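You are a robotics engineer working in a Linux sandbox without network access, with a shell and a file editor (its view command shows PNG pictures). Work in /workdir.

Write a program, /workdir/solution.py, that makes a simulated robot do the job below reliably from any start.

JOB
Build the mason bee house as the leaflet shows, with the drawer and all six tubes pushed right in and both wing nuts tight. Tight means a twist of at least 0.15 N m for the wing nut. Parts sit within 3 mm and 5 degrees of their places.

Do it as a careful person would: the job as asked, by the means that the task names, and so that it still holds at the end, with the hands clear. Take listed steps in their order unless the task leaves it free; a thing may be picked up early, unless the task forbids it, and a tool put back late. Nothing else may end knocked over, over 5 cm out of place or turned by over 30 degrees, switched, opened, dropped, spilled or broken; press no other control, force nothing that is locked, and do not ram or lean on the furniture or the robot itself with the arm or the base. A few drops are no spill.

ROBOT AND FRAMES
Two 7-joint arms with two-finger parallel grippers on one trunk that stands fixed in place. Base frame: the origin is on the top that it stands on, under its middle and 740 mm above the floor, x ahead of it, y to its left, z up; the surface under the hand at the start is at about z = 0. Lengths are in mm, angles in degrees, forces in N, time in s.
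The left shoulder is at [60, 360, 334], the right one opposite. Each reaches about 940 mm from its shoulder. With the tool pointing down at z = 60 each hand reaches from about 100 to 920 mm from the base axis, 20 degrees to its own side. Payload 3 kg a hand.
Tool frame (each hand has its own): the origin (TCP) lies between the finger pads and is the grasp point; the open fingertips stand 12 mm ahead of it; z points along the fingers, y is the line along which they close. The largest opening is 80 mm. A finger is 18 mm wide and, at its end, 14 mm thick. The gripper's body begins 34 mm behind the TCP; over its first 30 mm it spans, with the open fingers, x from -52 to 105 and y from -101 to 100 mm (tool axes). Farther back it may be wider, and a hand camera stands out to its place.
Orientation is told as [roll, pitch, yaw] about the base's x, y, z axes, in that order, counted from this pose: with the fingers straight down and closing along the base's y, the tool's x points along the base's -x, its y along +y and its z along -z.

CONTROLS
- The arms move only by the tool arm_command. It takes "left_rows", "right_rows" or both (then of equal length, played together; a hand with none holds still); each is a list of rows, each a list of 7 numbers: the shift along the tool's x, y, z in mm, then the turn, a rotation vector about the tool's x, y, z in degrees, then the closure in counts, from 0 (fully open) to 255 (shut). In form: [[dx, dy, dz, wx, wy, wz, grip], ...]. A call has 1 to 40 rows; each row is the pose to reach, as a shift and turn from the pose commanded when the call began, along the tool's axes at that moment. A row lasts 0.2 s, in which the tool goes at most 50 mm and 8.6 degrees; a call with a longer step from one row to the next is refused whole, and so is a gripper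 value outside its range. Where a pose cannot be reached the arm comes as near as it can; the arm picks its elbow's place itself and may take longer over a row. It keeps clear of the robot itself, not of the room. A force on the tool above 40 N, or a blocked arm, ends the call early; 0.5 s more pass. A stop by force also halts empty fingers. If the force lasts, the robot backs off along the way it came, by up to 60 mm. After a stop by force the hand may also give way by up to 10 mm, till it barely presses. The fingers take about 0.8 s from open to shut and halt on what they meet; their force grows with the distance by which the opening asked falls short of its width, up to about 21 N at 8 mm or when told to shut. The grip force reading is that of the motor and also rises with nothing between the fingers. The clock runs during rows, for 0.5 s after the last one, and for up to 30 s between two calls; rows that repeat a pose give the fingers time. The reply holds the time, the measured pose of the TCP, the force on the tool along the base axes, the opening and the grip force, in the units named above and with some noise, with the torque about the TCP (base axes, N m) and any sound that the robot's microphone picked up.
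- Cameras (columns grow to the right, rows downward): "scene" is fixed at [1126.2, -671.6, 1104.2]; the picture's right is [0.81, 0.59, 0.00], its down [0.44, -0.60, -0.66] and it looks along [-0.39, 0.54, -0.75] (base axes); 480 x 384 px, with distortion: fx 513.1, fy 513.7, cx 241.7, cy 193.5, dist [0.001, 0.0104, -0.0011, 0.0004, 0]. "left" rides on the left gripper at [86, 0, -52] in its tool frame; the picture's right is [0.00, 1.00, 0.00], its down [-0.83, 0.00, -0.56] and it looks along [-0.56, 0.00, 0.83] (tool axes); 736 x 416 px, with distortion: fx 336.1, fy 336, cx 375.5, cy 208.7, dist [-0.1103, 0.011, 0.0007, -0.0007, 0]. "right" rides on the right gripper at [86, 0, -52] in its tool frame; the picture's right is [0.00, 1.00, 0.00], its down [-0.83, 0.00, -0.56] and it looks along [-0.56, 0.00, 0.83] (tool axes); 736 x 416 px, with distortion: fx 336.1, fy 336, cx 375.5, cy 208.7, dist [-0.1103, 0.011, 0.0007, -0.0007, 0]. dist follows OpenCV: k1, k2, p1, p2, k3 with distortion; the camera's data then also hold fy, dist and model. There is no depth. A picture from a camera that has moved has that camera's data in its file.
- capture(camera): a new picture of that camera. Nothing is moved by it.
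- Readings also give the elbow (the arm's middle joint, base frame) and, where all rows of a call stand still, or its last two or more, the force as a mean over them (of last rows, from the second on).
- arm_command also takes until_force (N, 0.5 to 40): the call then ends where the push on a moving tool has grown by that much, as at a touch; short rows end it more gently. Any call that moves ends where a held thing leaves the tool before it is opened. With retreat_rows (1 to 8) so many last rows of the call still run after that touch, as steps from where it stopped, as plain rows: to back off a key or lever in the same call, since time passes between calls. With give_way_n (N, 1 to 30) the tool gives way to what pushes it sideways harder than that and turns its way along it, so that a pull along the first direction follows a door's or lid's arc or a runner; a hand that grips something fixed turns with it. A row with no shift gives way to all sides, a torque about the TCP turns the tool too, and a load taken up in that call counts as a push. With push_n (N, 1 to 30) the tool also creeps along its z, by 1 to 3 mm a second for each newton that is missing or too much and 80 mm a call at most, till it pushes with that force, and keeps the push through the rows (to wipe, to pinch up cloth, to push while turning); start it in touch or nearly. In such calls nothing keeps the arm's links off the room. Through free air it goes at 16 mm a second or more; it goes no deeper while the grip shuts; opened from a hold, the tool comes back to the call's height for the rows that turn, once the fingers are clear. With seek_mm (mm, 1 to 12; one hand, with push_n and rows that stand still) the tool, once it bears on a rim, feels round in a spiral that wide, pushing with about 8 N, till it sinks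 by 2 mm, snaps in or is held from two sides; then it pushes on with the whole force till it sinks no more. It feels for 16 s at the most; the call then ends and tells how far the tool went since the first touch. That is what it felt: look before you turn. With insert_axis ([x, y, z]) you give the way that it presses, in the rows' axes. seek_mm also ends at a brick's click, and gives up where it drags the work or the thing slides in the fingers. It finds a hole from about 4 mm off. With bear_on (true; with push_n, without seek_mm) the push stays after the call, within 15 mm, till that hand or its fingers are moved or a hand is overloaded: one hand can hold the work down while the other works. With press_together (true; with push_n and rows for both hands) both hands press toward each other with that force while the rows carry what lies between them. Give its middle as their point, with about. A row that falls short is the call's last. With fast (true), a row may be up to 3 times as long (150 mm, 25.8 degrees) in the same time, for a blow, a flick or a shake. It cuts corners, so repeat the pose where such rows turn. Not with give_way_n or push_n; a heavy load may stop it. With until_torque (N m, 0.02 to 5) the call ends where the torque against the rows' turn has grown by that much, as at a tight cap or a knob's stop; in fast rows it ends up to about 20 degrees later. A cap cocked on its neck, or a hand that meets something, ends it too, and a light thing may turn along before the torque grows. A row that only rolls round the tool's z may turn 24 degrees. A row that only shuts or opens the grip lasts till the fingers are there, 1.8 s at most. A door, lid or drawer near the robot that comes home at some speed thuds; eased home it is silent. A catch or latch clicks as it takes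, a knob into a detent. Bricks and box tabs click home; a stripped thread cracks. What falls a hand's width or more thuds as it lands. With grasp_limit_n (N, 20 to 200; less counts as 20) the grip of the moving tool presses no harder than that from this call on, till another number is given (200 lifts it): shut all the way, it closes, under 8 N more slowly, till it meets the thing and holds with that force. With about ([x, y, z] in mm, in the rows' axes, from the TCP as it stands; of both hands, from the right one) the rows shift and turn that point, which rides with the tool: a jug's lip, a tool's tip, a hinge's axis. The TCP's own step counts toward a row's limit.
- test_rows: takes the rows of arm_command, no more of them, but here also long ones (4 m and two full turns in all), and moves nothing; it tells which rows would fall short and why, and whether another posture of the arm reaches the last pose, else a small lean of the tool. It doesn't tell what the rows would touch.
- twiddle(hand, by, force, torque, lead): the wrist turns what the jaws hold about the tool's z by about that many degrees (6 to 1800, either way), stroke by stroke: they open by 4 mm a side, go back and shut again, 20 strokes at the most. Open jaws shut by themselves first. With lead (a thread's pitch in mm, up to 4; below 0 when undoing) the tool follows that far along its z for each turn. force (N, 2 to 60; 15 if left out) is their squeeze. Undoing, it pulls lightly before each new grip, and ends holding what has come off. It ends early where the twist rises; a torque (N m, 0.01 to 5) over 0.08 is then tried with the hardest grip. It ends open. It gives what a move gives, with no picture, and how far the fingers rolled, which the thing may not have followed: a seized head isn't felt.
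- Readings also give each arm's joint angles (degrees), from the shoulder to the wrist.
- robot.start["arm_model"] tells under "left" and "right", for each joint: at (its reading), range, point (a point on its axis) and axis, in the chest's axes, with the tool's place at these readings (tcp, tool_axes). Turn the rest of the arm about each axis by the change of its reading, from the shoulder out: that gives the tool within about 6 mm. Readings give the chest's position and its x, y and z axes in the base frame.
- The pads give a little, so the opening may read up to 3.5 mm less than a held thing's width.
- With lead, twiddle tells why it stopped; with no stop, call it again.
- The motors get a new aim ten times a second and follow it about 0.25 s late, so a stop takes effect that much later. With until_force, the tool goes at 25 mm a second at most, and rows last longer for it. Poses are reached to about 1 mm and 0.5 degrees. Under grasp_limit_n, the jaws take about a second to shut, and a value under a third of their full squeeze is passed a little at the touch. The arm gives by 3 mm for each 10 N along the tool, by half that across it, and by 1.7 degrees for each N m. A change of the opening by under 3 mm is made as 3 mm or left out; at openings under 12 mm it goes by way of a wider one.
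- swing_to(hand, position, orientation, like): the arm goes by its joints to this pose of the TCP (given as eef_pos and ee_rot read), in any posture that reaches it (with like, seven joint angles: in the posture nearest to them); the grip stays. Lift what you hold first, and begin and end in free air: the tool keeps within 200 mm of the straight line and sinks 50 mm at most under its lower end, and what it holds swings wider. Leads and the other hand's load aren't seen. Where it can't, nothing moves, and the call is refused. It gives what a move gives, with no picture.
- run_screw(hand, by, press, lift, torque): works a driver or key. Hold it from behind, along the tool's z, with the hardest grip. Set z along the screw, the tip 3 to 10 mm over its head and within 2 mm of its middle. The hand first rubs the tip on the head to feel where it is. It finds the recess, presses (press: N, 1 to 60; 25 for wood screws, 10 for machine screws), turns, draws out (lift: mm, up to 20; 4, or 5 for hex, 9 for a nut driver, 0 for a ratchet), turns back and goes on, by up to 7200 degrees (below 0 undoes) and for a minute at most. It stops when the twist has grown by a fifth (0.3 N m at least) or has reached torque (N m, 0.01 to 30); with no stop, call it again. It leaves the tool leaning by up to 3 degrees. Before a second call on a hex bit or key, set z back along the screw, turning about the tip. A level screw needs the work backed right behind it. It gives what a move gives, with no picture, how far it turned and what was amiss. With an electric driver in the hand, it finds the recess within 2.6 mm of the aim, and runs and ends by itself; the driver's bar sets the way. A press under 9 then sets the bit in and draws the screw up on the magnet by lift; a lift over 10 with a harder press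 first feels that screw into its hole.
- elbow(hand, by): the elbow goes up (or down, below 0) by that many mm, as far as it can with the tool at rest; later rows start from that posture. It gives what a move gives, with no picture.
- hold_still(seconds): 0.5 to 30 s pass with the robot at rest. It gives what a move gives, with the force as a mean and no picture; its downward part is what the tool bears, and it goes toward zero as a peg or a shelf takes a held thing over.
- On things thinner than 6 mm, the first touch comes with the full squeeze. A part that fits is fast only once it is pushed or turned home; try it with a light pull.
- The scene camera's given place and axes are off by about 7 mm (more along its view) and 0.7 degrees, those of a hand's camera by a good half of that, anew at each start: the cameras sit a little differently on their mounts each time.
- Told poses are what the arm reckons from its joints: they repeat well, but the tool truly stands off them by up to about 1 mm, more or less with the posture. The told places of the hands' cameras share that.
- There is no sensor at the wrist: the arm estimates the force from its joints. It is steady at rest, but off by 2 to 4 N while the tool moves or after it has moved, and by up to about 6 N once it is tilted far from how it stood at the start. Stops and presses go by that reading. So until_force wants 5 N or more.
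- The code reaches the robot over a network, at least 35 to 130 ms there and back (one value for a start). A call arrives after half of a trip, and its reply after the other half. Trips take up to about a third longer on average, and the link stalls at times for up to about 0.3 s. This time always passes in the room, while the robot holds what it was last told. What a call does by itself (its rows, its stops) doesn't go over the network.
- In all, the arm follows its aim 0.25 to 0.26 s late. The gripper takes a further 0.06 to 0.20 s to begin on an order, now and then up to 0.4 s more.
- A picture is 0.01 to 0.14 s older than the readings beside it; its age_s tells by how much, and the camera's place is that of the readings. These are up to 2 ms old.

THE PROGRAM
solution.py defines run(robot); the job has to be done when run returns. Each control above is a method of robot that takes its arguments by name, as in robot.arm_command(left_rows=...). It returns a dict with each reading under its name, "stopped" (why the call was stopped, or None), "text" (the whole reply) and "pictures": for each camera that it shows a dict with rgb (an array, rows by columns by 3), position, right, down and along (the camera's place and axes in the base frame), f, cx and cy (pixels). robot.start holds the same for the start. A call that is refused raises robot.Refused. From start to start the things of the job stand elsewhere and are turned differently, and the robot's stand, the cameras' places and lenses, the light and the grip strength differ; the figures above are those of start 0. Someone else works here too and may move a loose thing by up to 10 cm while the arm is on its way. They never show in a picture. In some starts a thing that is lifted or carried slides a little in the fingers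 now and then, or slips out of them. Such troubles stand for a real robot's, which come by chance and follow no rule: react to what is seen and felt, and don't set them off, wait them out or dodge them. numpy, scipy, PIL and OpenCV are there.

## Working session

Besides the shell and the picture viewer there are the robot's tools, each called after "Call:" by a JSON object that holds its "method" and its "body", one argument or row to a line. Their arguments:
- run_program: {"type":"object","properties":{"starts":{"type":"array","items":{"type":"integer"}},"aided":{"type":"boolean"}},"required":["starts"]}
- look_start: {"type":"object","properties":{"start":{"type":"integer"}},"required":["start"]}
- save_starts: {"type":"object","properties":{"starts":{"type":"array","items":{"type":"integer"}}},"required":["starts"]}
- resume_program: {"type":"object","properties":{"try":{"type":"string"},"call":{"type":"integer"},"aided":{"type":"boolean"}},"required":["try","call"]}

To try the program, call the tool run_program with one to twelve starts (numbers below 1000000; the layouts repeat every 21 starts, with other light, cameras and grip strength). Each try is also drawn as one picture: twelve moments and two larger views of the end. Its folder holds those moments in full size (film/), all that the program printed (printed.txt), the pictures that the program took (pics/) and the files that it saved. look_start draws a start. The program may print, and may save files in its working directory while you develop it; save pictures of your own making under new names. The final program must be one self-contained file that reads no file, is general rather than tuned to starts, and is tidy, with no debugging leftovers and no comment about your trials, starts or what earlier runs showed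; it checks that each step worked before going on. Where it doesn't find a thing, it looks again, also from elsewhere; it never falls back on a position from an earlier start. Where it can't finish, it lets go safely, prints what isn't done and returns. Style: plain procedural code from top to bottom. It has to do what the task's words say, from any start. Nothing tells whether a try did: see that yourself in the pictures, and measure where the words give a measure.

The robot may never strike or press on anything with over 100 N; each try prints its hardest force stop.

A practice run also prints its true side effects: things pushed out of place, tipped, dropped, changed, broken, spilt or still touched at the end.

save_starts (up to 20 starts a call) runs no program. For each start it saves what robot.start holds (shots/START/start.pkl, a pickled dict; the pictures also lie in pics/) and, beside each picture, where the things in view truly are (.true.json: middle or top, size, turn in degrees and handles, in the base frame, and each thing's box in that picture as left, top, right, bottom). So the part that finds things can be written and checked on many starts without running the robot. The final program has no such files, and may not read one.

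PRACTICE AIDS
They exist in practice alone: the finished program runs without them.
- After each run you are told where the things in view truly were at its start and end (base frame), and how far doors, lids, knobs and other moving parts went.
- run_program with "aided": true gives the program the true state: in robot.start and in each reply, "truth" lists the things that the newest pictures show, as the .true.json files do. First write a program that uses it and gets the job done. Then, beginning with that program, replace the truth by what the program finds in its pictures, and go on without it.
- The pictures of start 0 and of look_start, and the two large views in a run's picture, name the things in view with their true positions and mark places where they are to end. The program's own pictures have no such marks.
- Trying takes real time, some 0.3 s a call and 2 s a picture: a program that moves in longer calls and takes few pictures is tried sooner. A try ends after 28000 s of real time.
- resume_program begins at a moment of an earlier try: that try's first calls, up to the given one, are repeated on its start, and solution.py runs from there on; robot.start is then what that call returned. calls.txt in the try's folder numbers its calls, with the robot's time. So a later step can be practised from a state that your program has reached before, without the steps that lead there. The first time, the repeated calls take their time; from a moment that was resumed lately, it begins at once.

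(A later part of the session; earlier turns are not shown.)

```bash
cd /workdir && cat src/c_eye.py src/d_find.py
```

```text
# ---------------------------------------------------------------- pictures and edge fitting

CAMERA = shift(86, 0, -52)
CAMERA[:3, :3] = np.array([[0, 1, 0], [-0.8265, 0, -0.5629], [-0.5629, 0, 0.8265]]).T


def look(hand):
    """A picture of the hand's camera, with all that is needed to measure in it."""
    order("hold_still", seconds=0.5)
    picture = ROBOT["robot"].capture(camera=hand)["pictures"][hand]
    return make_view(hand, picture, tool_of(hand), gap_of(hand))


def make_view(hand, picture, tool, gap):
    light = cv2.GaussianBlur(np.sqrt(picture["rgb"].astype(np.float32) + 10), (0, 0), 0.8)
    tint = 2 * np.log(light[..., [0, 2]] / light[..., [1]])
    return {"hand": hand, "tool": tool, "gap": gap, "light": light, "tint": tint,
            "focus": np.array([picture["f"], picture["fy"]]), "centre": np.array([picture["cx"], picture["cy"]]),
            "dist": np.array(picture["dist"])}


def camera_of(view):
    return view["tool"] @ CAMERA @ MOUNT[view["hand"]]


def project(view, points):
    """The pixels at which points show. Those behind the camera or far aside fall outside the picture."""
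    local = apply(inverse(camera_of(view)), points)
    x, y = np.moveaxis(local[..., :2] / np.maximum(local[..., 2:], 1e-3), -1, 0)
    k1, k2, p1, p2, k3 = view["dist"]
    r = np.minimum(x * x + y * y, 3)
    scale = 1 + r * (k1 + r * (k2 + r * k3))
    bent = [x * scale + 2 * p1 * x * y + p2 * (r + 2 * x * x), y * scale + p1 * (r + 2 * y * y) + 2 * p2 * x * y]
    return np.clip(np.stack(bent, -1) * view["focus"] + view["centre"], -1e4, 1e4)


def sample(image, pixels):
    pixels = pixels.astype(np.float32)
    return cv2.remap(image, pixels[..., 0], pixels[..., 1], cv2.INTER_LINEAR, borderMode=cv2.BORDER_REPLICATE)


def in_picture(view, pixels, margin=4):
    return ((pixels > margin) & (pixels < np.array(view["light"].shape[1::-1]) - 1 - margin)).all(-1)


def hidden(points, eye, boxes, grow):
    """Which points the boxes hide from the eye."""
    way = eye - points
    way[np.abs(way) < 1e-9] = 1e-9
    a = (boxes[:, :, 0] - grow - points[:, None]) / way[:, None]
    b = (boxes[:, :, 1] + grow - points[:, None]) / way[:, None]
    enter, leave = np.minimum(a, b).max(2), np.maximum(a, b).min(2)
    return ((enter < leave) & (leave > 0) & (enter < 1)).any(1)


def own_edges(model, eye):
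    """The edge points and directions that a shape shows to an eye, in the shape's frame."""
    points, ways = [model["points"]], [model["ways"]]
    for middle, axis, radius, half, bores in model["rods"]:
        along, sight = np.eye(3)[axis], eye - middle
        out = sight - along * sight[axis]
        near = min(radius / np.linalg.norm(out), 1)
        out /= np.linalg.norm(out)
        for side in (-1, 1):
            rim = middle + radius * (near * out + side * np.sqrt(1 - near ** 2) * np.cross(along, out))
            flank = line_edges([rim - along * (half - 1), rim + along * (half - 1)], min(3, half / 3))
            ring, ring_ways = ring_edges(middle + side * half * along, axis, radius, 28)
            shown = ((ring - middle) @ out > near * radius) | (side * sight[axis] > half)
            points += [flank[0], ring[shown]]
            ways += [flank[1], ring_ways[shown]]
            for bore in bores if side * sight[axis] > half else ():
                ring, ring_ways = ring_edges(middle + side * half * along, axis, bore)
                points.append(ring)
                ways.append(ring_ways)
    for outline, outline_ways, half in model["plates"]:
        facing = (np.cross((0, 1, 0), outline_ways) * (eye - outline)).sum(1) > 0
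        for side in (-1, 1):
            shown = facing != (side * eye[1] > half)
            points.append(outline[shown] + (0, side * half, 0))
            ways.append(outline_ways[shown])
    points, ways = np.vstack(points), np.vstack(ways)
    shown = ~hidden(points, eye, model["boxes"], -0.15)
    return points[shown], ways[shown]


def shown_edges(view, name, pose):
    """The edge points and directions of a thing at a pose that neither the fingers nor other things hide."""
    eye = camera_of(view)[:3, 3]
    points, ways = own_edges(shape_of(name), apply(inverse(pose), eye))
    points, ways = apply(pose, points), ways @ pose[:3, :3].T
    shown = in_picture(view, project(view, points))
    points, ways = points[shown], ways[shown]
    covers = [(view["tool"], finger_boxes(view["gap"]), 0.8)] if name != "pads" else []
    covers += [(at, shape_of(n)["solid"], -0.4) for n, at in PLACE.items() if n != name and n not in BOARDS]
    covers += [(view["tool"] @ grasp, shape_of(n)["solid"], 0.5) for hand, (n, grasp) in HELD.items()
               if n != name and hand == view["hand"]]
    for at, boxes, grow in covers:
        shown = ~hidden(apply(inverse(at), points), apply(inverse(at), eye), boxes, grow)
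        points, ways = points[shown], ways[shown]
    return points, ways


def match_edges(view, name, pose, reach):
    """For each shown edge point: how far off the picture's edge lies, how strong it is, and that offset's slope."""
    points, ways = shown_edges(view, name, pose)
    pixels = project(view, points)
    along = project(view, points + ways) - pixels
    length = np.linalg.norm(along, axis=1)
    keep = length > 0.25
    if keep.sum() < 4:
        return np.zeros((0, 3)), np.zeros(0), np.zeros(0), np.zeros((0, 3))
    points, pixels, along = points[keep], pixels[keep], along[keep] / length[keep, None]
    across = np.c_[-along[:, 1], along[:, 0]]
    steps = np.arange(-reach - 1.5, reach + 1.6, 0.5)
    cuts = pixels[:, None] + steps[:, None] * across[:, None]
    profile = sum(sample(view["light"], cuts + a * along[:, None]) for a in (-1.5, 0, 1.5))
    contrast = 2 * np.linalg.norm(profile[:, 2:] - profile[:, :-2], axis=2) / profile.mean((1, 2))[:, None]
    steps = steps[1:-1]
    peak = (contrast[:, 1:-1] >= contrast[:, 2:]) & (contrast[:, 1:-1] > contrast[:, :-2])
    merit = peak * np.sqrt(contrast[:, 1:-1]) * np.exp(-0.7 * (steps[1:-1] / reach) ** 2)
    best, row = merit.argmax(1) + 1, np.arange(len(points))
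    a, b, c = contrast[row, best - 1], contrast[row, best], contrast[row, best + 1]
    offset = steps[best] + 0.5 * np.clip(0.5 * (a - c) / np.minimum(a - 2 * b + c, -1e-9), -1, 1)
    slope = np.stack([((project(view, points + 0.1 * e) - pixels) * across).sum(1) / 0.1 for e in np.eye(3)], 1)
    return points, offset, np.where(merit.max(1) > 0, b, 0), slope


def leverage(points, slope, pose):
    """How shifts and turns of a frame, along its own axes, move edge points across the picture."""
    return np.hstack([slope @ pose[:3, :3], np.radians(np.cross(points - pose[:3, 3], slope)) @ pose[:3, :3]])


def adjust(views, poses, freedom, reaches, cameras=(), pads=False):
    """Moves things, and the named hands' cameras on their mounts, till their edges meet those in the pictures.

    freedom tells how far each of a thing's three shifts and three turns may be expected to be off.
    With pads, the borders of the fully open fingers' pads count too, which sets the cameras right at close range.
    """
    names, poses = list(poses), dict(poses)
    stiffness = 1 / np.r_[np.tile(freedom, len(names)), np.tile([4, 4, 7, 0.4, 0.4, 0.4], len(cameras))] ** 2
    total = np.zeros(len(stiffness))
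    for reach in reaches:
        slopes, offsets, weights = [], [], []
        for view in views:
            for i, (name, pose) in enumerate([*poses.items()] + [("pads", view["tool"])] * pads):
                points, offset, contrast, slope = match_edges(view, name, pose, reach)
                rows = np.zeros((len(points), len(total)))
                if name in poses:
                    rows[:, 6 * i:6 * i + 6] = leverage(points, slope, pose @ shift(*shape_of(name)["middle"]))
                if view["hand"] in cameras:
                    k = 6 * (len(names) + cameras.index(view["hand"]))
                    rows[:, k:k + 6] = -leverage(points, slope, camera_of(view))
                slopes.append(rows)
                offsets.append(offset)
                weights.append(np.clip((contrast - 0.02) / 0.13, 0, 1))
        slopes, offsets, weights = np.vstack(slopes), np.concatenate(offsets), np.concatenate(weights)
        step = np.zeros(len(total))
        for scale in np.geomspace(reach / 2, max(0.5, reach / 6), 5):
            trust = weights / (1 + ((offsets - slopes @ step) / scale) ** 2)
            step = np.linalg.solve(slopes.T @ (slopes * trust[:, None]) + np.diag(stiffness),
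                                   slopes.T @ (trust * offsets) - stiffness * total)
        total += step
        moves = [shift(*s[:3]) @ turn(*s[3:]) for s in step.reshape(-1, 6)]
        for name, move in zip(names, moves):
            middle = shift(*shape_of(name)["middle"])
            poses[name] = poses[name] @ middle @ move @ inverse(middle)
        for hand, move in zip(cameras, moves[len(names):]):
            MOUNT[hand] = MOUNT[hand] @ move
    return poses


def agreement(views, name, pose):
    """The share of a thing's shown edge points that lie on an edge of the pictures; 0 if hardly any show."""
    met = [(np.abs(offset) < 1.1) * np.clip(contrast / 0.08, 0, 1) * (contrast > 0.03)
           for _, offset, contrast, _ in (match_edges(view, name, pose, 3) for view in views)]
    met = np.concatenate(met)
    return met.mean() if len(met) > 25 else 0.0


STANDING = (10, 10, 0.3, 0.1, 0.1, 10)
LOOSE = (10, 10, 5, 5, 5, 10)
FREEDOM = {"shell": STANDING, "tube board": STANDING, "roof board": STANDING, "leaflet": (10, 10, 10, 1, 5, 5)}


def fit(views, name, pose, freedom=STANDING, reaches=(8, 5, 3, 2, 2)):
    pose = adjust(views, {name: pose}, freedom, reaches)[name]
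    return pose, agreement(views, name, pose)


def view_pose(turned, target, distance):
    """The tool's pose, turned like the one given, that has the target a little above the middle of its picture."""
    pose = turned.copy()
    pose[:3, 3] = target - turned[:3, :3] @ apply(CAMERA, (0, -0.12 * distance, distance))
    return pose


# ---------------------------------------------------------------- finding things
# A thing is sought by its level edges and its colours, in plans that the pictures give of these levels.

CELL = 2.5
ORANGE, PALE, BROWN = (0.38, -0.44), (0.22, -0.3), (0.27, -0.3)      # log(red / green), log(blue / green)
GREEN, YELLOW, BLUE = (-0.39, -0.3), (0.23, -1.15), (-0.25, 0.16)


def patch(xs, ys, z):
    return np.array([(x, y, z) for x in xs for y in ys], float)


# kind -> height of its origin at rest, the turn after which it looks the same, levels of its edges, its colours
LOOKS = {
    "shell": (0, 360, (135,), [(ORANGE, patch((-70, 70), range(-70, 80, 20), 135)),
                               (ORANGE, patch(range(-50, 51, 20), (76,), 135))]),
    "roof": (8, 180, (10, 25.5), [(GREEN, patch((-80, -40, 40, 80), (-85, -40, 40, 85), 10))]),
    "block": (7, 180, (66, 83.2), [(PALE, patch((-52, -25, 25, 52), (-42, -15, 15, 42), 66))]),
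    "drawer": (7, 360, (23.8, 25.6), [(YELLOW, patch(range(-50, 51, 10), (-26.5,), 25.6)),
                                      (PALE, patch(range(-50, 51, 20), (46,), 23.8))]),
    "guard": (8, 180, (87,), [(GREEN, patch(range(-60, 61, 8), (0,), 87))]),
    "tube": (22.5, 180, (0,), [(BROWN, patch((-2, 2), range(-55, 56, 10), 0))]),
    "tube board": (0, 180, (7.5,), [(BLUE, patch((-95, -30, 30, 95), (-145, -70, 0, 70, 145), 7.5))]),
    "roof board": (0, 180, (7.5,), [(BLUE, patch((-110, -40, 40, 110), (-150, -70, 0, 70, 150), 7.5))]),
    "leaflet": (0, 360, (0, 87.4, 167.8), [(GREEN, patch((80, 100, 120), (13, 23, 33), 44))]),
}
RECLINED = turn(-28, 0, 0)


def table_tint(views):
    """The tint of the brighter, nearly white part of what the views show of the work area."""
    spots = patch(range(250, 600, 8), range(-450, 450, 8), 0)
    tints = []
    for view in views:
        pixels = project(view, spots)
        pixels = pixels[None, in_picture(view, pixels)]
        tint, light = sample(view["tint"], pixels)[0], sample(view["light"], pixels)[0, :, 1]
        plain = np.abs(tint).max(1) < 0.27
        tints.append(tint[plain & (light > np.median(light[plain]))])
    return np.median(np.vstack(tints), 0)


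def free_pixels(view, names=(), grow=2):
    """Where the picture shows neither the fingers, nor what they hold, nor the named things."""
    mask = np.full(view["light"].shape[:2], 255, np.uint8)
    covers = [(view["tool"], finger_boxes(view["gap"]))] + [(PLACE[n], shape_of(n)["solid"]) for n in names]
    if view["hand"] in HELD:
        name, grasp = HELD[view["hand"]]
        covers.append((view["tool"] @ grasp, shape_of(name)["solid"]))
    for pose, boxes in covers:
        for box in boxes:
            pixels = project(view, apply(pose, skin([box + [-grow, grow]], 40)))
            cv2.fillConvexPoly(mask, cv2.convexHull(pixels.astype(np.int32)), 0)
    return (cv2.erode(mask, np.ones((5, 5)), borderValue=0) > 0).astype(np.float32)


def plan_grid(centre, reach):
    steps = [np.arange(-int(r / CELL), int(r / CELL) + 1) * CELL + c for c, r in zip(centre, reach)]
    return np.stack(np.meshgrid(*steps, [0.0], indexing="ij"), -1)[:, :, 0]


def plan_of(views, masks, grid, height, measure):
    """The mean over the views of what a measure gives on a level, seen from above."""
    total, count = 0, 0.3
    for view, mask in zip(views, masks):
        pixels = project(view, grid + (0, 0, height))
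        shown = sample(mask, pixels)[..., None]
        total, count = total + shown * measure(view, pixels), count + shown
    return (total / count).astype(np.float32)


def edge_measure(view, pixels):
    """The edges' strength and direction, the latter as twice their angle."""
    plan = np.log(sample(view["light"], pixels))
    a, b = (cv2.Sobel(plan, cv2.CV_32F, *axis) / 2 for axis in ((0, 1), (1, 0)))
    size = np.sqrt((a * a + b * b).sum(2)) + 1e-6
    doubled = np.dstack([(b * b - a * a).sum(2), -2 * (a * b).sum(2)])
    return doubled * (np.minimum(size / 0.2, 1) / size ** 2)[..., None]


def likeness(tint, colour):
    return np.exp(-0.5 * ((tint - colour) ** 2).sum(-1) / (0.05 + 0.16 * np.linalg.norm(colour)) ** 2)


def candidates(views, name, centre, reach, count, rest=None):
    """The likeliest poses of a thing that stands within reach of a centre, best first."""
    kind = kind_of(name)
    usual, period, levels, colours = LOOKS[kind]
    rest = usual if rest is None else rest
    stance = RECLINED if kind == "leaflet" else np.eye(4)
    points, ways = own_edges(SHAPES[kind], apply(inverse(stance), (0, 0, 1e4)))
    points, ways = apply(stance, points), ways @ stance[:3, :3].T
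    level = np.abs(points[:, 2:] - levels)
    chosen = ((level.min(1) < 0.3) & (np.abs(ways[:, 2]) < 0.1)).nonzero()[0]
    chosen = chosen[np.linspace(0, len(chosen) - 1, 70).astype(int)]
    points, level = points[chosen], level[chosen].argmin(1)
    angles = np.degrees(np.arctan2(ways[chosen, 1], ways[chosen, 0]))
    rim = int(np.linalg.norm(points[:, :2], axis=1).max() / CELL) + 3
    grid = plan_grid(centre, np.add(reach, rim * CELL))
    covers = [n for n in PLACE if n != name and n not in BOARDS + TUBES + NUTS]
    masks = [free_pixels(view, covers, -2) for view in views]
    edges = []
    for height in levels:
        field = cv2.GaussianBlur(plan_of(views, masks, grid, rest + height, edge_measure), (0, 0), 0.8)
        edges.append([field @ np.float32([np.cos(a), np.sin(a)]) for a in np.radians(np.arange(0, 360, 20))])
    paints = [plan_of(views, masks, grid, rest + spots[0, 2],
                      lambda v, pixels: likeness(sample(v["tint"], pixels) - WHITE[v["hand"]], colour)[..., None])[..., 0]
              for colour, spots in colours]
    rows, columns = np.array(grid.shape[:2]) - 2 * rim
    best, best_yaw = np.full((rows, columns), -9, np.float32), np.zeros((rows, columns))
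    painted = np.vstack([spots for _, spots in colours])
    for yaw in range(0, period, 3):
        layers = [[edges[k][int(round((a + yaw) / 10)) % 18] for k, a in zip(level, angles)],
                  [paint for paint, (_, spots) in zip(paints, colours) for _ in spots]]
        score = 0
        for weight, plans, spots in zip((1, 0.5), layers, (points, painted)):
            votes = np.zeros((rows, columns), np.float32)
            for plan, (i, j) in zip(plans, np.round(apply(turn(0, 0, yaw), spots)[:, :2] / CELL).astype(int) + rim):
                votes += plan[i:i + rows, j:j + columns]
            score = score + weight * votes / len(spots)
        best_yaw[score > best] = yaw
        best = np.maximum(best, score)
    found = []
    for _ in range(count):
        i, j = np.unravel_index(best.argmax(), best.shape)
        found.append((flat(*grid[i + rim, j + rim, :2], rest, best_yaw[i, j]) @ stance, best[i, j]))
        best[max(i - 5, 0):i + 6, max(j - 5, 0):j + 6] = -9
    return found


def clutter(view, mask):
    """Where the picture has sharp edges of all directions close together, apart from those of the boards."""
    mask = mask.copy()
    for name in BOARDS:
        rims = apply(PLACE[name], box_edges(shape_of(name)["boxes"], 2)[0])
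        for x, y in project(view, rims).astype(int):
            cv2.circle(mask, (x, y), 2, 0, -1)
    a, b = (cv2.Sobel(np.log(view["light"]), cv2.CV_32F, *axis) / 2 for axis in ((1, 0), (0, 1)))
    size = np.sqrt((a * a + b * b).sum(2)) + 1e-6
    weight = mask * np.clip((size - 0.06) / 0.2, 0, 1) / size ** 2
    width = view["focus"][0] * 7 / camera_of(view)[2, 3]
    xx, xy, yy = (cv2.GaussianBlur(part.sum(2) * weight, (0, 0), width) for part in (a * a, a * b, b * b))
    return (xx + yy - np.hypot(xx - yy, 2 * xy)) * width / 6


def nut_spots(views, centre, reach, count):
    """Places where something small lies on the table or a board, the most striking first."""
    grid = plan_grid(centre, reach)
    masks = [free_pixels(view, [n for n in PLACE if n not in BOARDS], 3) for view in views]
    for view, mask in zip(views, masks):
        view["clutter"] = clutter(view, mask)
    score = plan_of(views, masks, grid, 10, lambda v, pixels: np.sqrt(sample(v["clutter"], pixels).clip(0))[..., None])
    score = cv2.GaussianBlur(score, (0, 0), 1)
    near = [(np.abs(apply(inverse(PLACE[name]), grid)[..., :2]) < shape_of(name)["high"][:2] + 130).all(2)
            for name in BOARDS]
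    score[~(near[0] | near[1])] = 0
    for hand in HANDS:
        score[np.linalg.norm(grid[..., :2] - ROBOT[hand]["points"][0, :2], axis=2) < 150] = 0
    spots = []
    for _ in range(count):
        i, j = np.unravel_index(score.argmax(), score.shape)
        spots.append(grid[i, j] + (0, 0, ground_at(grid[i, j])))
        score[np.linalg.norm(grid - grid[i, j], axis=2) < 24] = 0
    return spots


def hole_darkness(views, pose):
    """How much darker the block's holes are than the wood between them, if it has this pose."""
    darkness = []
    for view in views:
        sight = apply(inverse(pose), camera_of(view)[:3, 3]) - (0, -50, 33)
        spots = [project(view, apply(pose, np.add(HOLES, (aside, 0, 0)))) for aside in (0, 15)]
        shown = sample(free_pixels(view, [n for n in PLACE if n != "block" and n not in BOARDS], -3), spots[0][None])[0] > 0.5
        if -sight[1] > 0.12 * np.linalg.norm(sight) and shown.sum() > 2:
            hole, wood = (sample(view["light"], pixels[None, shown]).mean() for pixels in spots)
            darkness.append(np.log(wood / hole))
    return np.median(darkness) if darkness else None


def ground_at(spot):
    """The height of the table or the board at a spot."""
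    on = [(np.abs(apply(inverse(PLACE[name]), spot)[..., :2]) < shape_of(name)["high"][:2]).all(-1) for name in BOARDS]
    return 8.0 * (on[0] | on[1])


def resting(views, name, pose):
    """Fits a thing's pose. If it lies level at a height where things rest, it is taken to be exactly there."""
    if name in TUBES:
        racked = "rack" not in PLACE or (np.abs(apply(inverse(PLACE["rack"]), pose[:3, 3])[:2] + (0, 88)) < (92, 30)).all()
        return fit(views, name, flat(*pose[:2, 3], 22.5 if racked else ground_at(pose[:3, 3]) + 6.5, yaw_of(pose)))
    pose, score = fit(views, name, pose, FREEDOM.get(name, LOOSE))
    for height in (0, 8):
        if lean_of(pose) < 1.5 and abs(pose[2, 3] - height) < 3.5:
            return fit(views, name, flat(*pose[:2, 3], height, yaw_of(pose)), reaches=(3, 2))
    return pose, score


def find(views, name, centre, reach):
    """Looks for a thing in the views and notes its pose. Tells whether it was found."""
    fits = []
    for pose, _ in candidates(views, name, centre, reach, 12 if name in TUBES else 3) if views else ():
        pose, score = resting(views, name, pose)
        twins = [apply(inverse(PLACE[n]), pose[:3, 3]) for n in TUBES if name in TUBES and n != name and n in PLACE]
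        if all((np.abs(twin) > (10, 100, 20)).any() for twin in twins):
            fits.append((score, pose))
    score, pose = max(fits, key=lambda entry: entry[0], default=(0, None))
    if score < 0.55:
        return False
    if name == "block":
        front, back = hole_darkness(views, pose), hole_darkness(views, pose @ turn(0, 0, 180))
        if front is None and back is None:
            return False
        if (0.1 if front is None else front) < (0.1 if back is None else back):
            pose = resting(views, name, pose @ turn(0, 0, 180))[0]
    put(name, pose)
    return True


LYING = shift(0, 0, 6.9) @ turn(90, 0, 0) @ shift(0, 0, -8.5)
# how a nut can rest: upright, lying or on its wings; the turn after which it looks the same; its freedom
STANCES = [(np.eye(4), 180, (2, 2, 1, 0.3, 0.3, 8)), (LYING, 360, (2, 1.5, 2, 1.5, 8, 10)),
           (shift(0, 0, 17) @ turn(180, 0, 0), 180, (2, 2, 1, 0.3, 0.3, 8))]


def faint_edges(view):
    """The direction of the picture's edges, as twice their angle, with even faint ones at full strength."""
    a, b = (cv2.Sobel(np.log(view["light"]), cv2.CV_32F, *axis) / 2 for axis in ((1, 0), (0, 1)))
    size = np.sqrt((a * a + b * b).sum(2)) + 1e-6
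    doubled = np.dstack([(b * b - a * a).sum(2), -2 * (a * b).sum(2)])
    return cv2.GaussianBlur(doubled * (np.minimum(size / 0.1, 1) / size ** 2)[..., None], (0, 0), 0.7)


def nut_scores(views, name, pose, offsets):
    """How well a nut's outline meets the pictures' edges, for each of some shifts of a pose."""
    total = np.zeros(len(offsets))
    for view in views:
        points, ways = shown_edges(view, name, pose)
        if len(points):
            pixels = project(view, points)
            angles = 2 * np.arctan2(*(project(view, points + ways) - pixels).T[::-1])
            moved = project(view, points.mean(0) + offsets) - project(view, points.mean(0))
            met = sample(view["faint"], pixels + moved[:, None]) * np.c_[np.cos(angles), np.sin(angles)]
            total += met.sum((1, 2)) / max(len(points), 115)
    return total / len(views)


def nut_at(views, name, spot, reach, rises=(0,)):
    """Looks whether a nut stands or lies near a spot, or some heights above it, and if so notes its pose."""
    for view in views:
        view["faint"] = faint_edges(view)
    steps = np.linspace(-reach, reach, min(2 * reach + 1, 101))
    offsets = np.vstack([patch(steps, steps, z) for z in rises])
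    for twin in set(NUTS) & set(PLACE) - {name}:
        offsets = offsets[np.linalg.norm(spot + offsets - middle_of(twin), axis=1) > 16]
    if spot[2] < 20:
        grounds = [ground_at(spot + offsets + (x, y, 0)) for x in (-12, 12) for y in (-12, 12)]
        offsets = np.vstack([offsets[(np.min(grounds, 0) <= z) & (np.max(grounds, 0) >= z)] + (0, 0, z - spot[2])
                             for z in (0, 4, 8)])
    fits = []
    for stance, period, freedom in STANCES:
        starts = []
        for yaw in range(0, period, 10):
            scores = nut_scores(views, name, flat(*spot, yaw) @ stance, offsets)
            starts.append((scores.max(), flat(*spot + offsets[scores.argmax()], yaw) @ stance))
        for _, start in sorted(starts, key=lambda entry: -entry[0])[:4]:
            pose = adjust(views, {name: start}, freedom, (3, 2, 2))[name]
            fits.append((nut_scores(views, name, pose, np.zeros((1, 3)))[0] * agreement(views, name, pose), pose))
    score, pose = max(fits, key=lambda entry: entry[0])
    if score > 0.17:
        put(name, pose)
    return score > 0.17
```

```bash
cd /workdir && cat src/e_plan.py src/f_look.py
```

```text
# ---------------------------------------------------------------- planning

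BLOCK_HOME = shift(0, 19.5, 47.7)
HOMES = {"drawer": shift(0, -52.5, 11.7), "block": BLOCK_HOME, "guard": shift(0, -71.7, 47.7), "roof": shift(0, -6, 135)}
TUBE_HOMES = [shift(x, -15, z - 0.7) for x, _, z in HOLES]      # in the block's frame, the lower row first


def grasps(width, opening, points, turns):
    """Grasps: the tool's pose in the thing's frame, the width between the pads and the opening to come with."""
    return [(shift(*point) @ aimed(*angles), width, opening) for angles in turns for point in points]


ACROSS, ALONG = ((0, 0), (180, 0)), ((90, 0), (-90, 0))
GRASPS = {
    "shell": grasps(12, 34, [(x, 76.5, 118) for x in (0, 15, -15)], ACROSS),
    "drawer": grasps(25.5, 35, [(0, -35.7, 25)], ACROSS),
    "block": grasps(17.8, 38, [(0, 0, 80)], ALONG) + grasps(17.8, 38, [(0, 15, 80), (0, -15, 80)], ALONG),
    "guard": grasps(6, 26, [(0, 0, 84), (20, 0, 84), (-20, 0, 84)], ACROSS),
    "roof": grasps(20, 40, [(0, 0, 24), (0, 20, 24), (0, -20, 24)], ALONG),
    "tube": grasps(13, 19, [(0, -59.5, 3)], [(90, 33), (90, 26), (90, 40)]),
}
DRAWER_SIDES = grasps(5.1, 15, [(-57.2, 10, 25), (57.2, 10, 25)], ALONG)

# kind -> where it begins to enter the house and where it is let go, as shifts from its home
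WAYS = {"drawer": ((0, -78.5, 1.8), (0, -29, 0.6)), "block": ((0, 0, 87.5), (0, 0, 0)),
        "guard": ((0, 0, 87.5), (0, 0, 0)), "roof": ((0, 0, 21), (0, 0, 0)), "tube": ((0, -95, 0.9), (0, -37, 0.7))}
# kind -> the point that is pushed on, and the leans of the tool that can do it
PUSHES = {"drawer": ((0, -48.5, 13), (35, 25, 45)), "tube": ((0, -60, 0), (58, 65))}
FINGER_EDGE = shift(9, 0, 12)


def put(name, pose):
    """Notes where a thing is. The shell and the parts that are built in go together."""
    if name in FITTED:
        name, pose = "shell", pose @ inverse(FITTED[name])
    PLACE[name] = pose
    if name == "shell":
        PLACE.update({part: pose @ local for part, local in FITTED.items()})


def without(name, test, *arguments, **options):
    """What a test gives if a thing is out of the way."""
    stood = PLACE.pop(name)
    result = test(*arguments, **options)
    PLACE[name] = stood
    return result


def hands_for(name):
    """The hands, the one whose shoulder is nearer to the thing first."""
    return sorted(HANDS, key=lambda hand: np.linalg.norm(ROBOT[hand]["points"][0] - middle_of(name)))


def floor_of(name):
    """The height of what a nut rests on."""
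    lowest = apply(PLACE[name], (0, 0, 8.5))[2] - 7.5
    return min((0, 8, apply(PLACE["roof"], (0, 0, 10))[2]), key=lambda level: abs(level - lowest))


def pinch(name, point, heading, lean, above=0):
    """The tool's pose in a nut's frame that has a point between the pads and the fingertips just clear of the floor."""
    pose = aimed(heading, lean)
    height = floor_of(name) + above + 1.4 + np.abs(pose[2, :3]) @ FINGER_EDGE[:3, 3]
    pose[:3, 3] = point + pose[:3, 2] * (height - point[2]) / pose[2, 2]
    return inverse(PLACE[name]) @ pose


def hub_grasps(name):
    hub = apply(PLACE[name], (0, 0, 4.6))
    return [(pinch(name, hub, yaw_of(PLACE[name]) + side, 0, 0.8), 12.6, 30) for side in (0, 180)]


def wing_grasps(name):
    """Grasps of a nut by the tips of its wings. That of a lying nut has the camera above when the nut is stood up."""
    pose = PLACE[name]
    turns = [(yaw_of(pose) + side, 0) for side in (90, -90)]
    if lean_of(pose) > 45:
        turns = [(np.degrees(np.arctan2(pose[1, 2], pose[0, 2])), lean) for lean in (-10, 0)]
    return [(pinch(name, apply(pose, (0, 0, 13)), *angles), 33, 42) for angles in turns]


def moving_grasps(name):
    """Grasps that do for moving a thing aside. A nut is taken any way round, or above a board's edge by its ends."""
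    if name not in NUTS:
        return GRASPS[name] + (DRAWER_SIDES if name == "drawer" else [])
    middle, yaw = apply(PLACE[name], (0, 0, 7.5)), yaw_of(PLACE[name])
    turns = sorted(range(0, 360, 15), key=lambda angle: abs(wrap(2 * angle)))
    return [(pinch(name, apply(flat(*middle, yaw + angle), (aside, 0, 0)), yaw + angle, lean, above), 12, 42)
            for above, lean, aside in ((0, 0, 0), (0, -22, 0), (8, 0, 0), (0, 0, 5), (0, 0, -5), (8, -22, 0))
            for angle in turns[:6 if above else None]]


def takings(name, options, hands=None):
    """The hands and grasps by which a thing can be taken, each with the pose that the thing is then said to have."""
    poses = [PLACE[name]]
    if kind_of(name) == "tube":
        way = poses[0][:3, 1]
        level = flat(*poses[0][:3, 3], np.degrees(np.arctan2(-way[0], way[1]))) @ turn(np.degrees(way[2]), 0, 0)
        poses = [level, level @ turn(0, 0, 180)]
    for hand in hands or hands_for(name):
        for grasp in options:
            for pose in poses:
                if passable(hand, [raised(pose @ grasp[0], 55), pose @ grasp[0]], grasp[2], (name,)):
                    yield hand, grasp, pose


def way_in(name):
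    """The direction in which a part goes in, in its own frame."""
    return np.array([0, 1, 0] if kind_of(name) in PUSHES else [0, 0, -1])


def on_way(name, home, depth):
    """The part's pose when it has entered the house by so much."""
    return PLACE["shell"] @ home @ shift(*WAYS[kind_of(name)][0] + depth * way_in(name))


def plan_part(name, home, spare=5):
    """A taking with which the part can also be built in, or None."""
    way = [on_way(name, home, -16), PLACE["shell"] @ home @ shift(*WAYS[kind_of(name)][1])]
    if load_room(name, way[0], ("shell", *FITTED, *BOARDS)) < 5 + spare / 2:
        return None
    for hand, grasp, pose in takings(name, GRASPS[kind_of(name)]):
        if without(name, passable, hand, [at @ grasp[0] for at in way], grasp[2], ("shell",), spare):
            return hand, grasp, pose
    return None


def plan_push(name, home, hands=HANDS, spare=5):
    """A hand, and its pose when its shut fingers have pushed the part home, or None."""
    point, leans = PUSHES[kind_of(name)]
    end = PLACE["shell"] @ home @ shift(*point)
    back = shift(*end[:3, 1] * (WAYS[kind_of(name)][1][1] - 15))
    for hand in hands:
        for lean in leans:
            pose = end @ aimed(90, lean) @ inverse(FINGER_EDGE)
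            if without(name, passable, hand, [back @ pose, pose], 0, spare=spare):
                return hand, pose
    return None


def drawer_goes_in(spare):
    return goes_in("drawer", HOMES["drawer"], spare)


def once_in(homes, test, *arguments):
    """What a test gives once some more parts are built in."""
    places, fitted = dict(PLACE), dict(FITTED)
    FITTED.update({**homes, **fitted})
    put("shell", PLACE["shell"])
    result = test(*arguments)
    for table, before in ((PLACE, places), (FITTED, fitted)):
        table.clear()
        table.update(before)
    return result


def goes_in(name, home, spare):
    """Whether a part is built in or can be."""
    if name in FITTED:
        return True
    plan = plan_part(name, home, spare)
    return bool(plan and (kind_of(name) not in PUSHES or plan_push(name, home, spare=spare)))


def nuts_in_reach(spare):
    """Whether each nut can be taken, in a few ways if there is to be much to spare."""
    return all(len(list(zip(range(spare // 3), takings(name, moving_grasps(name))))) == spare // 3
               for name in NUTS if name in PLACE)


def studs_in_reach(spare):
    return all(any(plan_turning(stud, hand, spare) for hand in HANDS) for stud in STUDS)


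def rest_goes_in(spare):
    """Whether all the parts after the drawer can be built in, with the shell standing as it does."""
    end = PLACE["shell"] @ BLOCK_HOME @ shift(0, -75, 18) @ aimed(90, 58)
    if TUBES[5] not in FITTED and solve(hands_for(TUBES[5])[0], end, spare=spare) is None:
        return False
    done = {"drawer": HOMES["drawer"]}
    for name, home in [("block", BLOCK_HOME), (TUBES[0], BLOCK_HOME @ TUBE_HOMES[0]),
                       (TUBES[5], BLOCK_HOME @ TUBE_HOMES[2]), ("guard", HOMES["guard"]), ("roof", HOMES["roof"])]:
        if not once_in(done, goes_in, name, home, spare) or name == "roof" and not once_in(done, nuts_in_reach, spare):
            return False
        done[name] = home
    return once_in(done, studs_in_reach, spare // 2)


def free_places(name):
    """Poses on and between the boards where a thing has room, the roomier and nearer ones first."""
    stance = np.eye(4)
    if name in NUTS:
        stance = shift(*-PLACE[name][:2, 3], -floor_of(name)) @ PLACE[name]
    frame = PLACE["tube board"]
    corners = np.vstack([apply(inverse(frame) @ PLACE[board], shape_of(board)["points"]) for board in BOARDS])
    body = apply(stance, shape_of(name)["skin"])
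    low, high = body.min(0), body.max(0)
    foot = patch(*[np.linspace(a, b, int((b - a) / 12) + 2) for a, b in zip(low[:2], high[:2])], 7)
    edge = max(20, 0.9 * (high - low)[:2].min() / 2)
    skip = (name, *FITTED) if name == "shell" else (name,)
    found = []
    for spot in apply(frame, patch(*[np.arange(a + edge, b - edge, 17) for a, b in
                                     zip(corners.min(0)[:2], corners.max(0)[:2])], 0)):
        ground = ground_at(spot)
        if distances(np.array([[*spot[:2], ground + 7]]), skip + BOARDS * bool(ground))[0] < edge:
            continue
        for yaw in range(0, 360, 15 if name == "shell" else 30):
            pose = flat(*spot[:2], ground, yaw_of(frame) + yaw)
            room = distances(apply(pose, foot), skip + BOARDS * bool(ground)).min()
            if room > 9 and (ground_at(apply(pose, foot * 1.05)) == ground).all():
                moved, turned = apart(PLACE[name], pose @ stance)
                found.append((moved + 0.3 * turned - 4 * min(room, 30), pose @ stance))
    return [pose for _, pose in sorted(found, key=lambda entry: entry[0])]


def plan_move(name, goal):
    """A taking and a height at which a thing can be moved to a pose, or None."""
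    way = [between(PLACE[name], goal, share) for share in np.linspace(0, 1, 11)]
    for lift in (7, 16, 30, 45, 105):
        if min(load_room(name, raised(pose, lift), FITTED if name == "shell" else ()) for pose in way) > 5:
            for hand, grasp, _ in takings(name, moving_grasps(name)):
                tools = [raised(pose, lift) @ grasp[0] for pose in way] + [goal @ grasp[0]]
                if without(name, passable, hand, tools, grasp[2]):
                    return hand, grasp, lift
            return None
    return None


def plan_place(name, need):
    """A pose of a thing at which a need is met, with the move that takes it there, or None."""
    start = PLACE[name]
    places = free_places(name)
    for spare in (14, 8):
        for goal in places:
            put(name, goal)
            fine = need(spare)
            put(name, start)
            move = fine and plan_move(name, goal)
            if move:
                return goal, *move
    return None


STUDS = shift(-68, 0, 10), shift(68, 0, 10)                             # in the roof's frame
LEDGES = [shift(x, y, 10) for x in (-62, 62) for y in (-67, 67)]        # where a nut can be stood on the roof


def plan_standing(name, spare=5):
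    """A taking with which a nut can be stood on the roof, and its pose there, or None."""
    options = wing_grasps(name) + (hub_grasps(name) if lean_of(PLACE[name]) < 45 else [])
    for hand, grasp, _ in takings(name, options):
        goals = [PLACE["roof"] @ ledge @ turn(0, 0, yaw) for ledge in LEDGES for yaw in range(0, 360, 15)]
        goals = [goal for goal in goals if without(name, hand_room, goal @ grasp[0], grasp[2]) > 3.5]
        for need in (20, spare):
            for goal in goals:
                if without(name, passable, hand, [raised(goal, 45) @ grasp[0], goal @ grasp[0]], grasp[2], spare=need):
                    return hand, grasp, goal
    return None


def plan_steadying(hand, corners, postures, spare):
    """The pose in which a hand's shut fingers rest on one of the roof's corners, clear of the other arm, or None."""
    for lean in (55, 42, 68):
        for x, y in corners:
            inward = np.degrees(np.arctan2(-y, -x))
            for aside in (0, 30, -30, 60, -60):
                pose = PLACE["roof"] @ shift(x, y, 10) @ aimed(inward + aside, lean) @ shift(9, 0, -12)
                if all(passable(hand, [raised(pose, 25), pose], 0, ("roof",), spare, other_joints=joints)
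                       for joints in postures):
                    return pose
    return None


def plan_turning(stud, hand, spare=5):
    """The pose from which a hand can turn a nut by half a turn, and that of the other hand meanwhile, or None."""
    for heading in range(0, 360, 20):
        start = PLACE["roof"] @ stud @ shift(0, 0, 17) @ aimed(heading, 0)
        sweep = [start @ turn(0, 0, angle) for angle in range(0, 181, 45)]
        if passable(hand, [raised(start, 45)] + sweep, 42, NUTS, spare + 5):
            postures = follow(hand, start, sweep[2], solve(hand, start))
            postures = postures and postures + (follow(hand, sweep[2], sweep[4], postures[-1]) or [])
            steady = postures and plan_steadying(other(hand), [(-stud[0, 3], y) for y in (-72, 72)], postures[::4], spare)
            if steady is not None:
                return start, steady
    return None


# ---------------------------------------------------------------- looking round

AREA = (430, 0), (370, 560)
OVERVIEW = (470, 230, 180), (480, 200, 90), (480, 170, -90)
SECOND_OVERVIEW = (380, 330, 180), (420, 60, 135), (560, 260, 135)


def overviews(spots):
    """Views of the whole table. Each free hand takes its camera to the spots on its own side."""
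    views = []
    for hand, side in zip(HANDS, (1, -1)):
        if not busy(hand):
            make_way(hand)
            open_to(hand, 80)
            for x, y, heading in spots:
                pose = aimed(heading * side, 24)
                pose[:3, 3] = (x, y * side, 440) - pose[:3, :3] @ CAMERA[:3, 3]
                if travel(hand, pose):
                    views.append(look(hand))
            park(hand)
    return views


def in_sight(spot, tool):
    """Whether no tall thing stands between a hand's camera and the ground round a spot."""
    points = np.array([spot + (x, y, 0) for x in (-15, 15) for y in (-15, 15)])
    eye = (tool @ CAMERA)[:3, 3]
    return not any(hidden(apply(inverse(PLACE[n]), points), apply(inverse(PLACE[n]), eye), shape_of(n)["solid"], 0).any()
                   for n in ("shell", "roof", "block", "leaflet") if n in PLACE)


def views_round(spot, distance=380, count=3):
    """Views of a spot from several sides, taken by a free hand."""
    views = []
    for hand in sorted(HANDS, key=lambda h: np.linalg.norm(ROBOT[h]["points"][0] - spot)):
        if busy(hand) or len(views) > 1:
            continue
        make_way(hand)
        open_to(hand, 80)
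        for farther, lean in ((0, 0), (40, -15), (110, -25)):
            for heading in (180, 60, -60, 120, -120, 0):
                pose = view_pose(aimed(heading, lean), spot, distance + farther)
                if (len(views) < count and all(apart(pose, view["tool"])[1] > 50 for view in views)
                        and in_sight(spot, pose) and passable(hand, [pose], 80, room=15) and travel(hand, pose)):
                    views.append(look(hand))
    return views


def search(name, views, centre, reach):
    """Finds a thing in the views at hand, else from nearer by, else in new views of the whole table."""
    if views:
        if find(views, name, centre, reach):
            return True
        centre = candidates(views, name, centre, reach, 1)[0][0][:2, 3]
    if find(views_round(np.r_[centre, 30]), name, centre, (170, 170)):
        return True
    return find(overviews(OVERVIEW + SECOND_OVERVIEW), name, *AREA)


def nut_near(name, spot, reach=14):
    """Looks from nearby whether a nut stands or lies near a spot."""
    views = views_round(spot + (0, 0, 8), 190, 2)
    return bool(views) and nut_at(views, name, spot, reach)


def nut_among(name, views, centre, reach):
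    """Looks for a nut at the most striking spots in some views."""
    return bool(views) and any(nut_near(name, spot) for spot in nut_spots(views, centre, reach, 3))


def find_again(name):
    """Looks for a thing where it last was, then farther and farther away."""
    spot = middle_of(name)
    if name not in NUTS:
        return search(name, [], spot[:2], None)
    spot[2] = floor_of(name)
    del PLACE[name]
    return (nut_near(name, spot, 25)
            or spot[2] > 20 and nut_near(name, apply(PLACE["roof"], (0, 0, 10)), 100)
            or nut_among(name, views_round(spot * (1, 1, 0)), spot[:2], (170, 170))
            or nut_among(name, overviews(OVERVIEW + SECOND_OVERVIEW), *AREA))


def survey():
    """Finds everything on the table, and how the cameras sit on their mounts."""
    views = overviews(OVERVIEW)
    for hand in HANDS:
        WHITE[hand] = table_tint([view for view in views if view["hand"] == hand])
    for name in ("shell", "roof", "block", "drawer"):
        PLACE[name] = candidates(views, name, *AREA, 1)[0][0]
    PLACE.update(adjust(views, PLACE, (5, 5, 2, 2, 2, 3), (12, 12, 8, 5, 3, 2, 2), HANDS))
    PLACE.update(adjust(views, PLACE, (5, 5, 2, 2, 2, 3), (8, 8, 5, 3, 2, 2), HANDS, pads=True))
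    if not all(search(name, views, *AREA) for name in ("leaflet", "shell", "roof", "guard", "block", "drawer", *TUBES)):
        return False
    tubes = np.mean([middle_of(name) for name in TUBES], 0)
    if not (search("tube board", views, tubes[:2], (110, 110))
            and search("roof board", views, middle_of("guard")[:2], (190, 190))):
        return False
    if apply(inverse(PLACE["tube board"]), tubes)[1] > 0:
        PLACE["tube board"] = PLACE["tube board"] @ turn(0, 0, 180)
    PLACE["rack"], PLACE["stand"] = PLACE["tube board"], PLACE["guard"]
    PLACE.update(zip(TUBES, sorted((PLACE[name] for name in TUBES), key=lambda at: -apart(at, PLACE["shell"])[0])))
    for name in NUTS:
        nut_among(name, views, *AREA)
    return True


def front_view(hand, distance=230):
    """A view down on the house's front, by this hand if it can get there, or None."""
    target = apply(PLACE["shell"], (0, -70, 70))
    for hand in (hand, other(hand)):
        for heading, lean in ((90, 58), (90, 45), (-90, 15), (0, 25), (180, 25)):
            pose = view_pose(PLACE["shell"] @ aimed(heading, lean), target, distance)
            if not busy(hand) and passable(hand, [pose], gap_of(hand), room=12):
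                make_way(hand)
                if travel(hand, pose):
                    return look(hand)
    return None


def reaches_for(name):
    return (5, 3, 2, 2) if name in NUTS else (12, 8, 5, 3, 2, 2)


def still_there(view, name):
    """Tells whether a thing shows about where it is thought to be, and notes its exact pose."""
    up = np.abs(PLACE[name][2, :3]) > 0.7
    pose, score = fit([view], name, PLACE[name], np.where([*~up, *up], 10, 0.3), reaches_for(name))
    if score > 0.45:
        put(name, pose)
    return score > 0.45


def still_held(view, freedom=(3, 3, 3, 3, 3, 3)):
    """Tells whether the hand's load shows in its fingers, and notes how it sits there."""
    name, grasp = HELD[view["hand"]]
    pose, score = fit([view], name, view["tool"] @ grasp, freedom, reaches_for(name))
    if score > 0.45:
        HELD[view["hand"]] = name, inverse(view["tool"]) @ pose
    return score > 0.45


def short_of_home(view, name, home):
    """How far a part in the house is from its home along its way in, or None if it doesn't show there."""
    way = way_in(name)
    freedom = (*(0.6 + 2.4 * np.abs(way)), 0.3, 0.3, 0.3) if way[1] else (1.5, 1.5, 3, 2, 2, 1)
    starts = [PLACE["shell"] @ home @ shift(*-out * way) for out in range(0, 46 if way[1] else 23, 3)]
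    pose, score = max((fit([view], name, start, freedom, (4, 2, 2)) for start in starts), key=lambda f: f[1])
    if score < 0.5:
        return None
    PLACE[name] = pose
    corners = shape_of(name)["skin"]
    return ((corners - apply(inverse(PLACE["shell"] @ home) @ pose, corners)) @ way).max()
```

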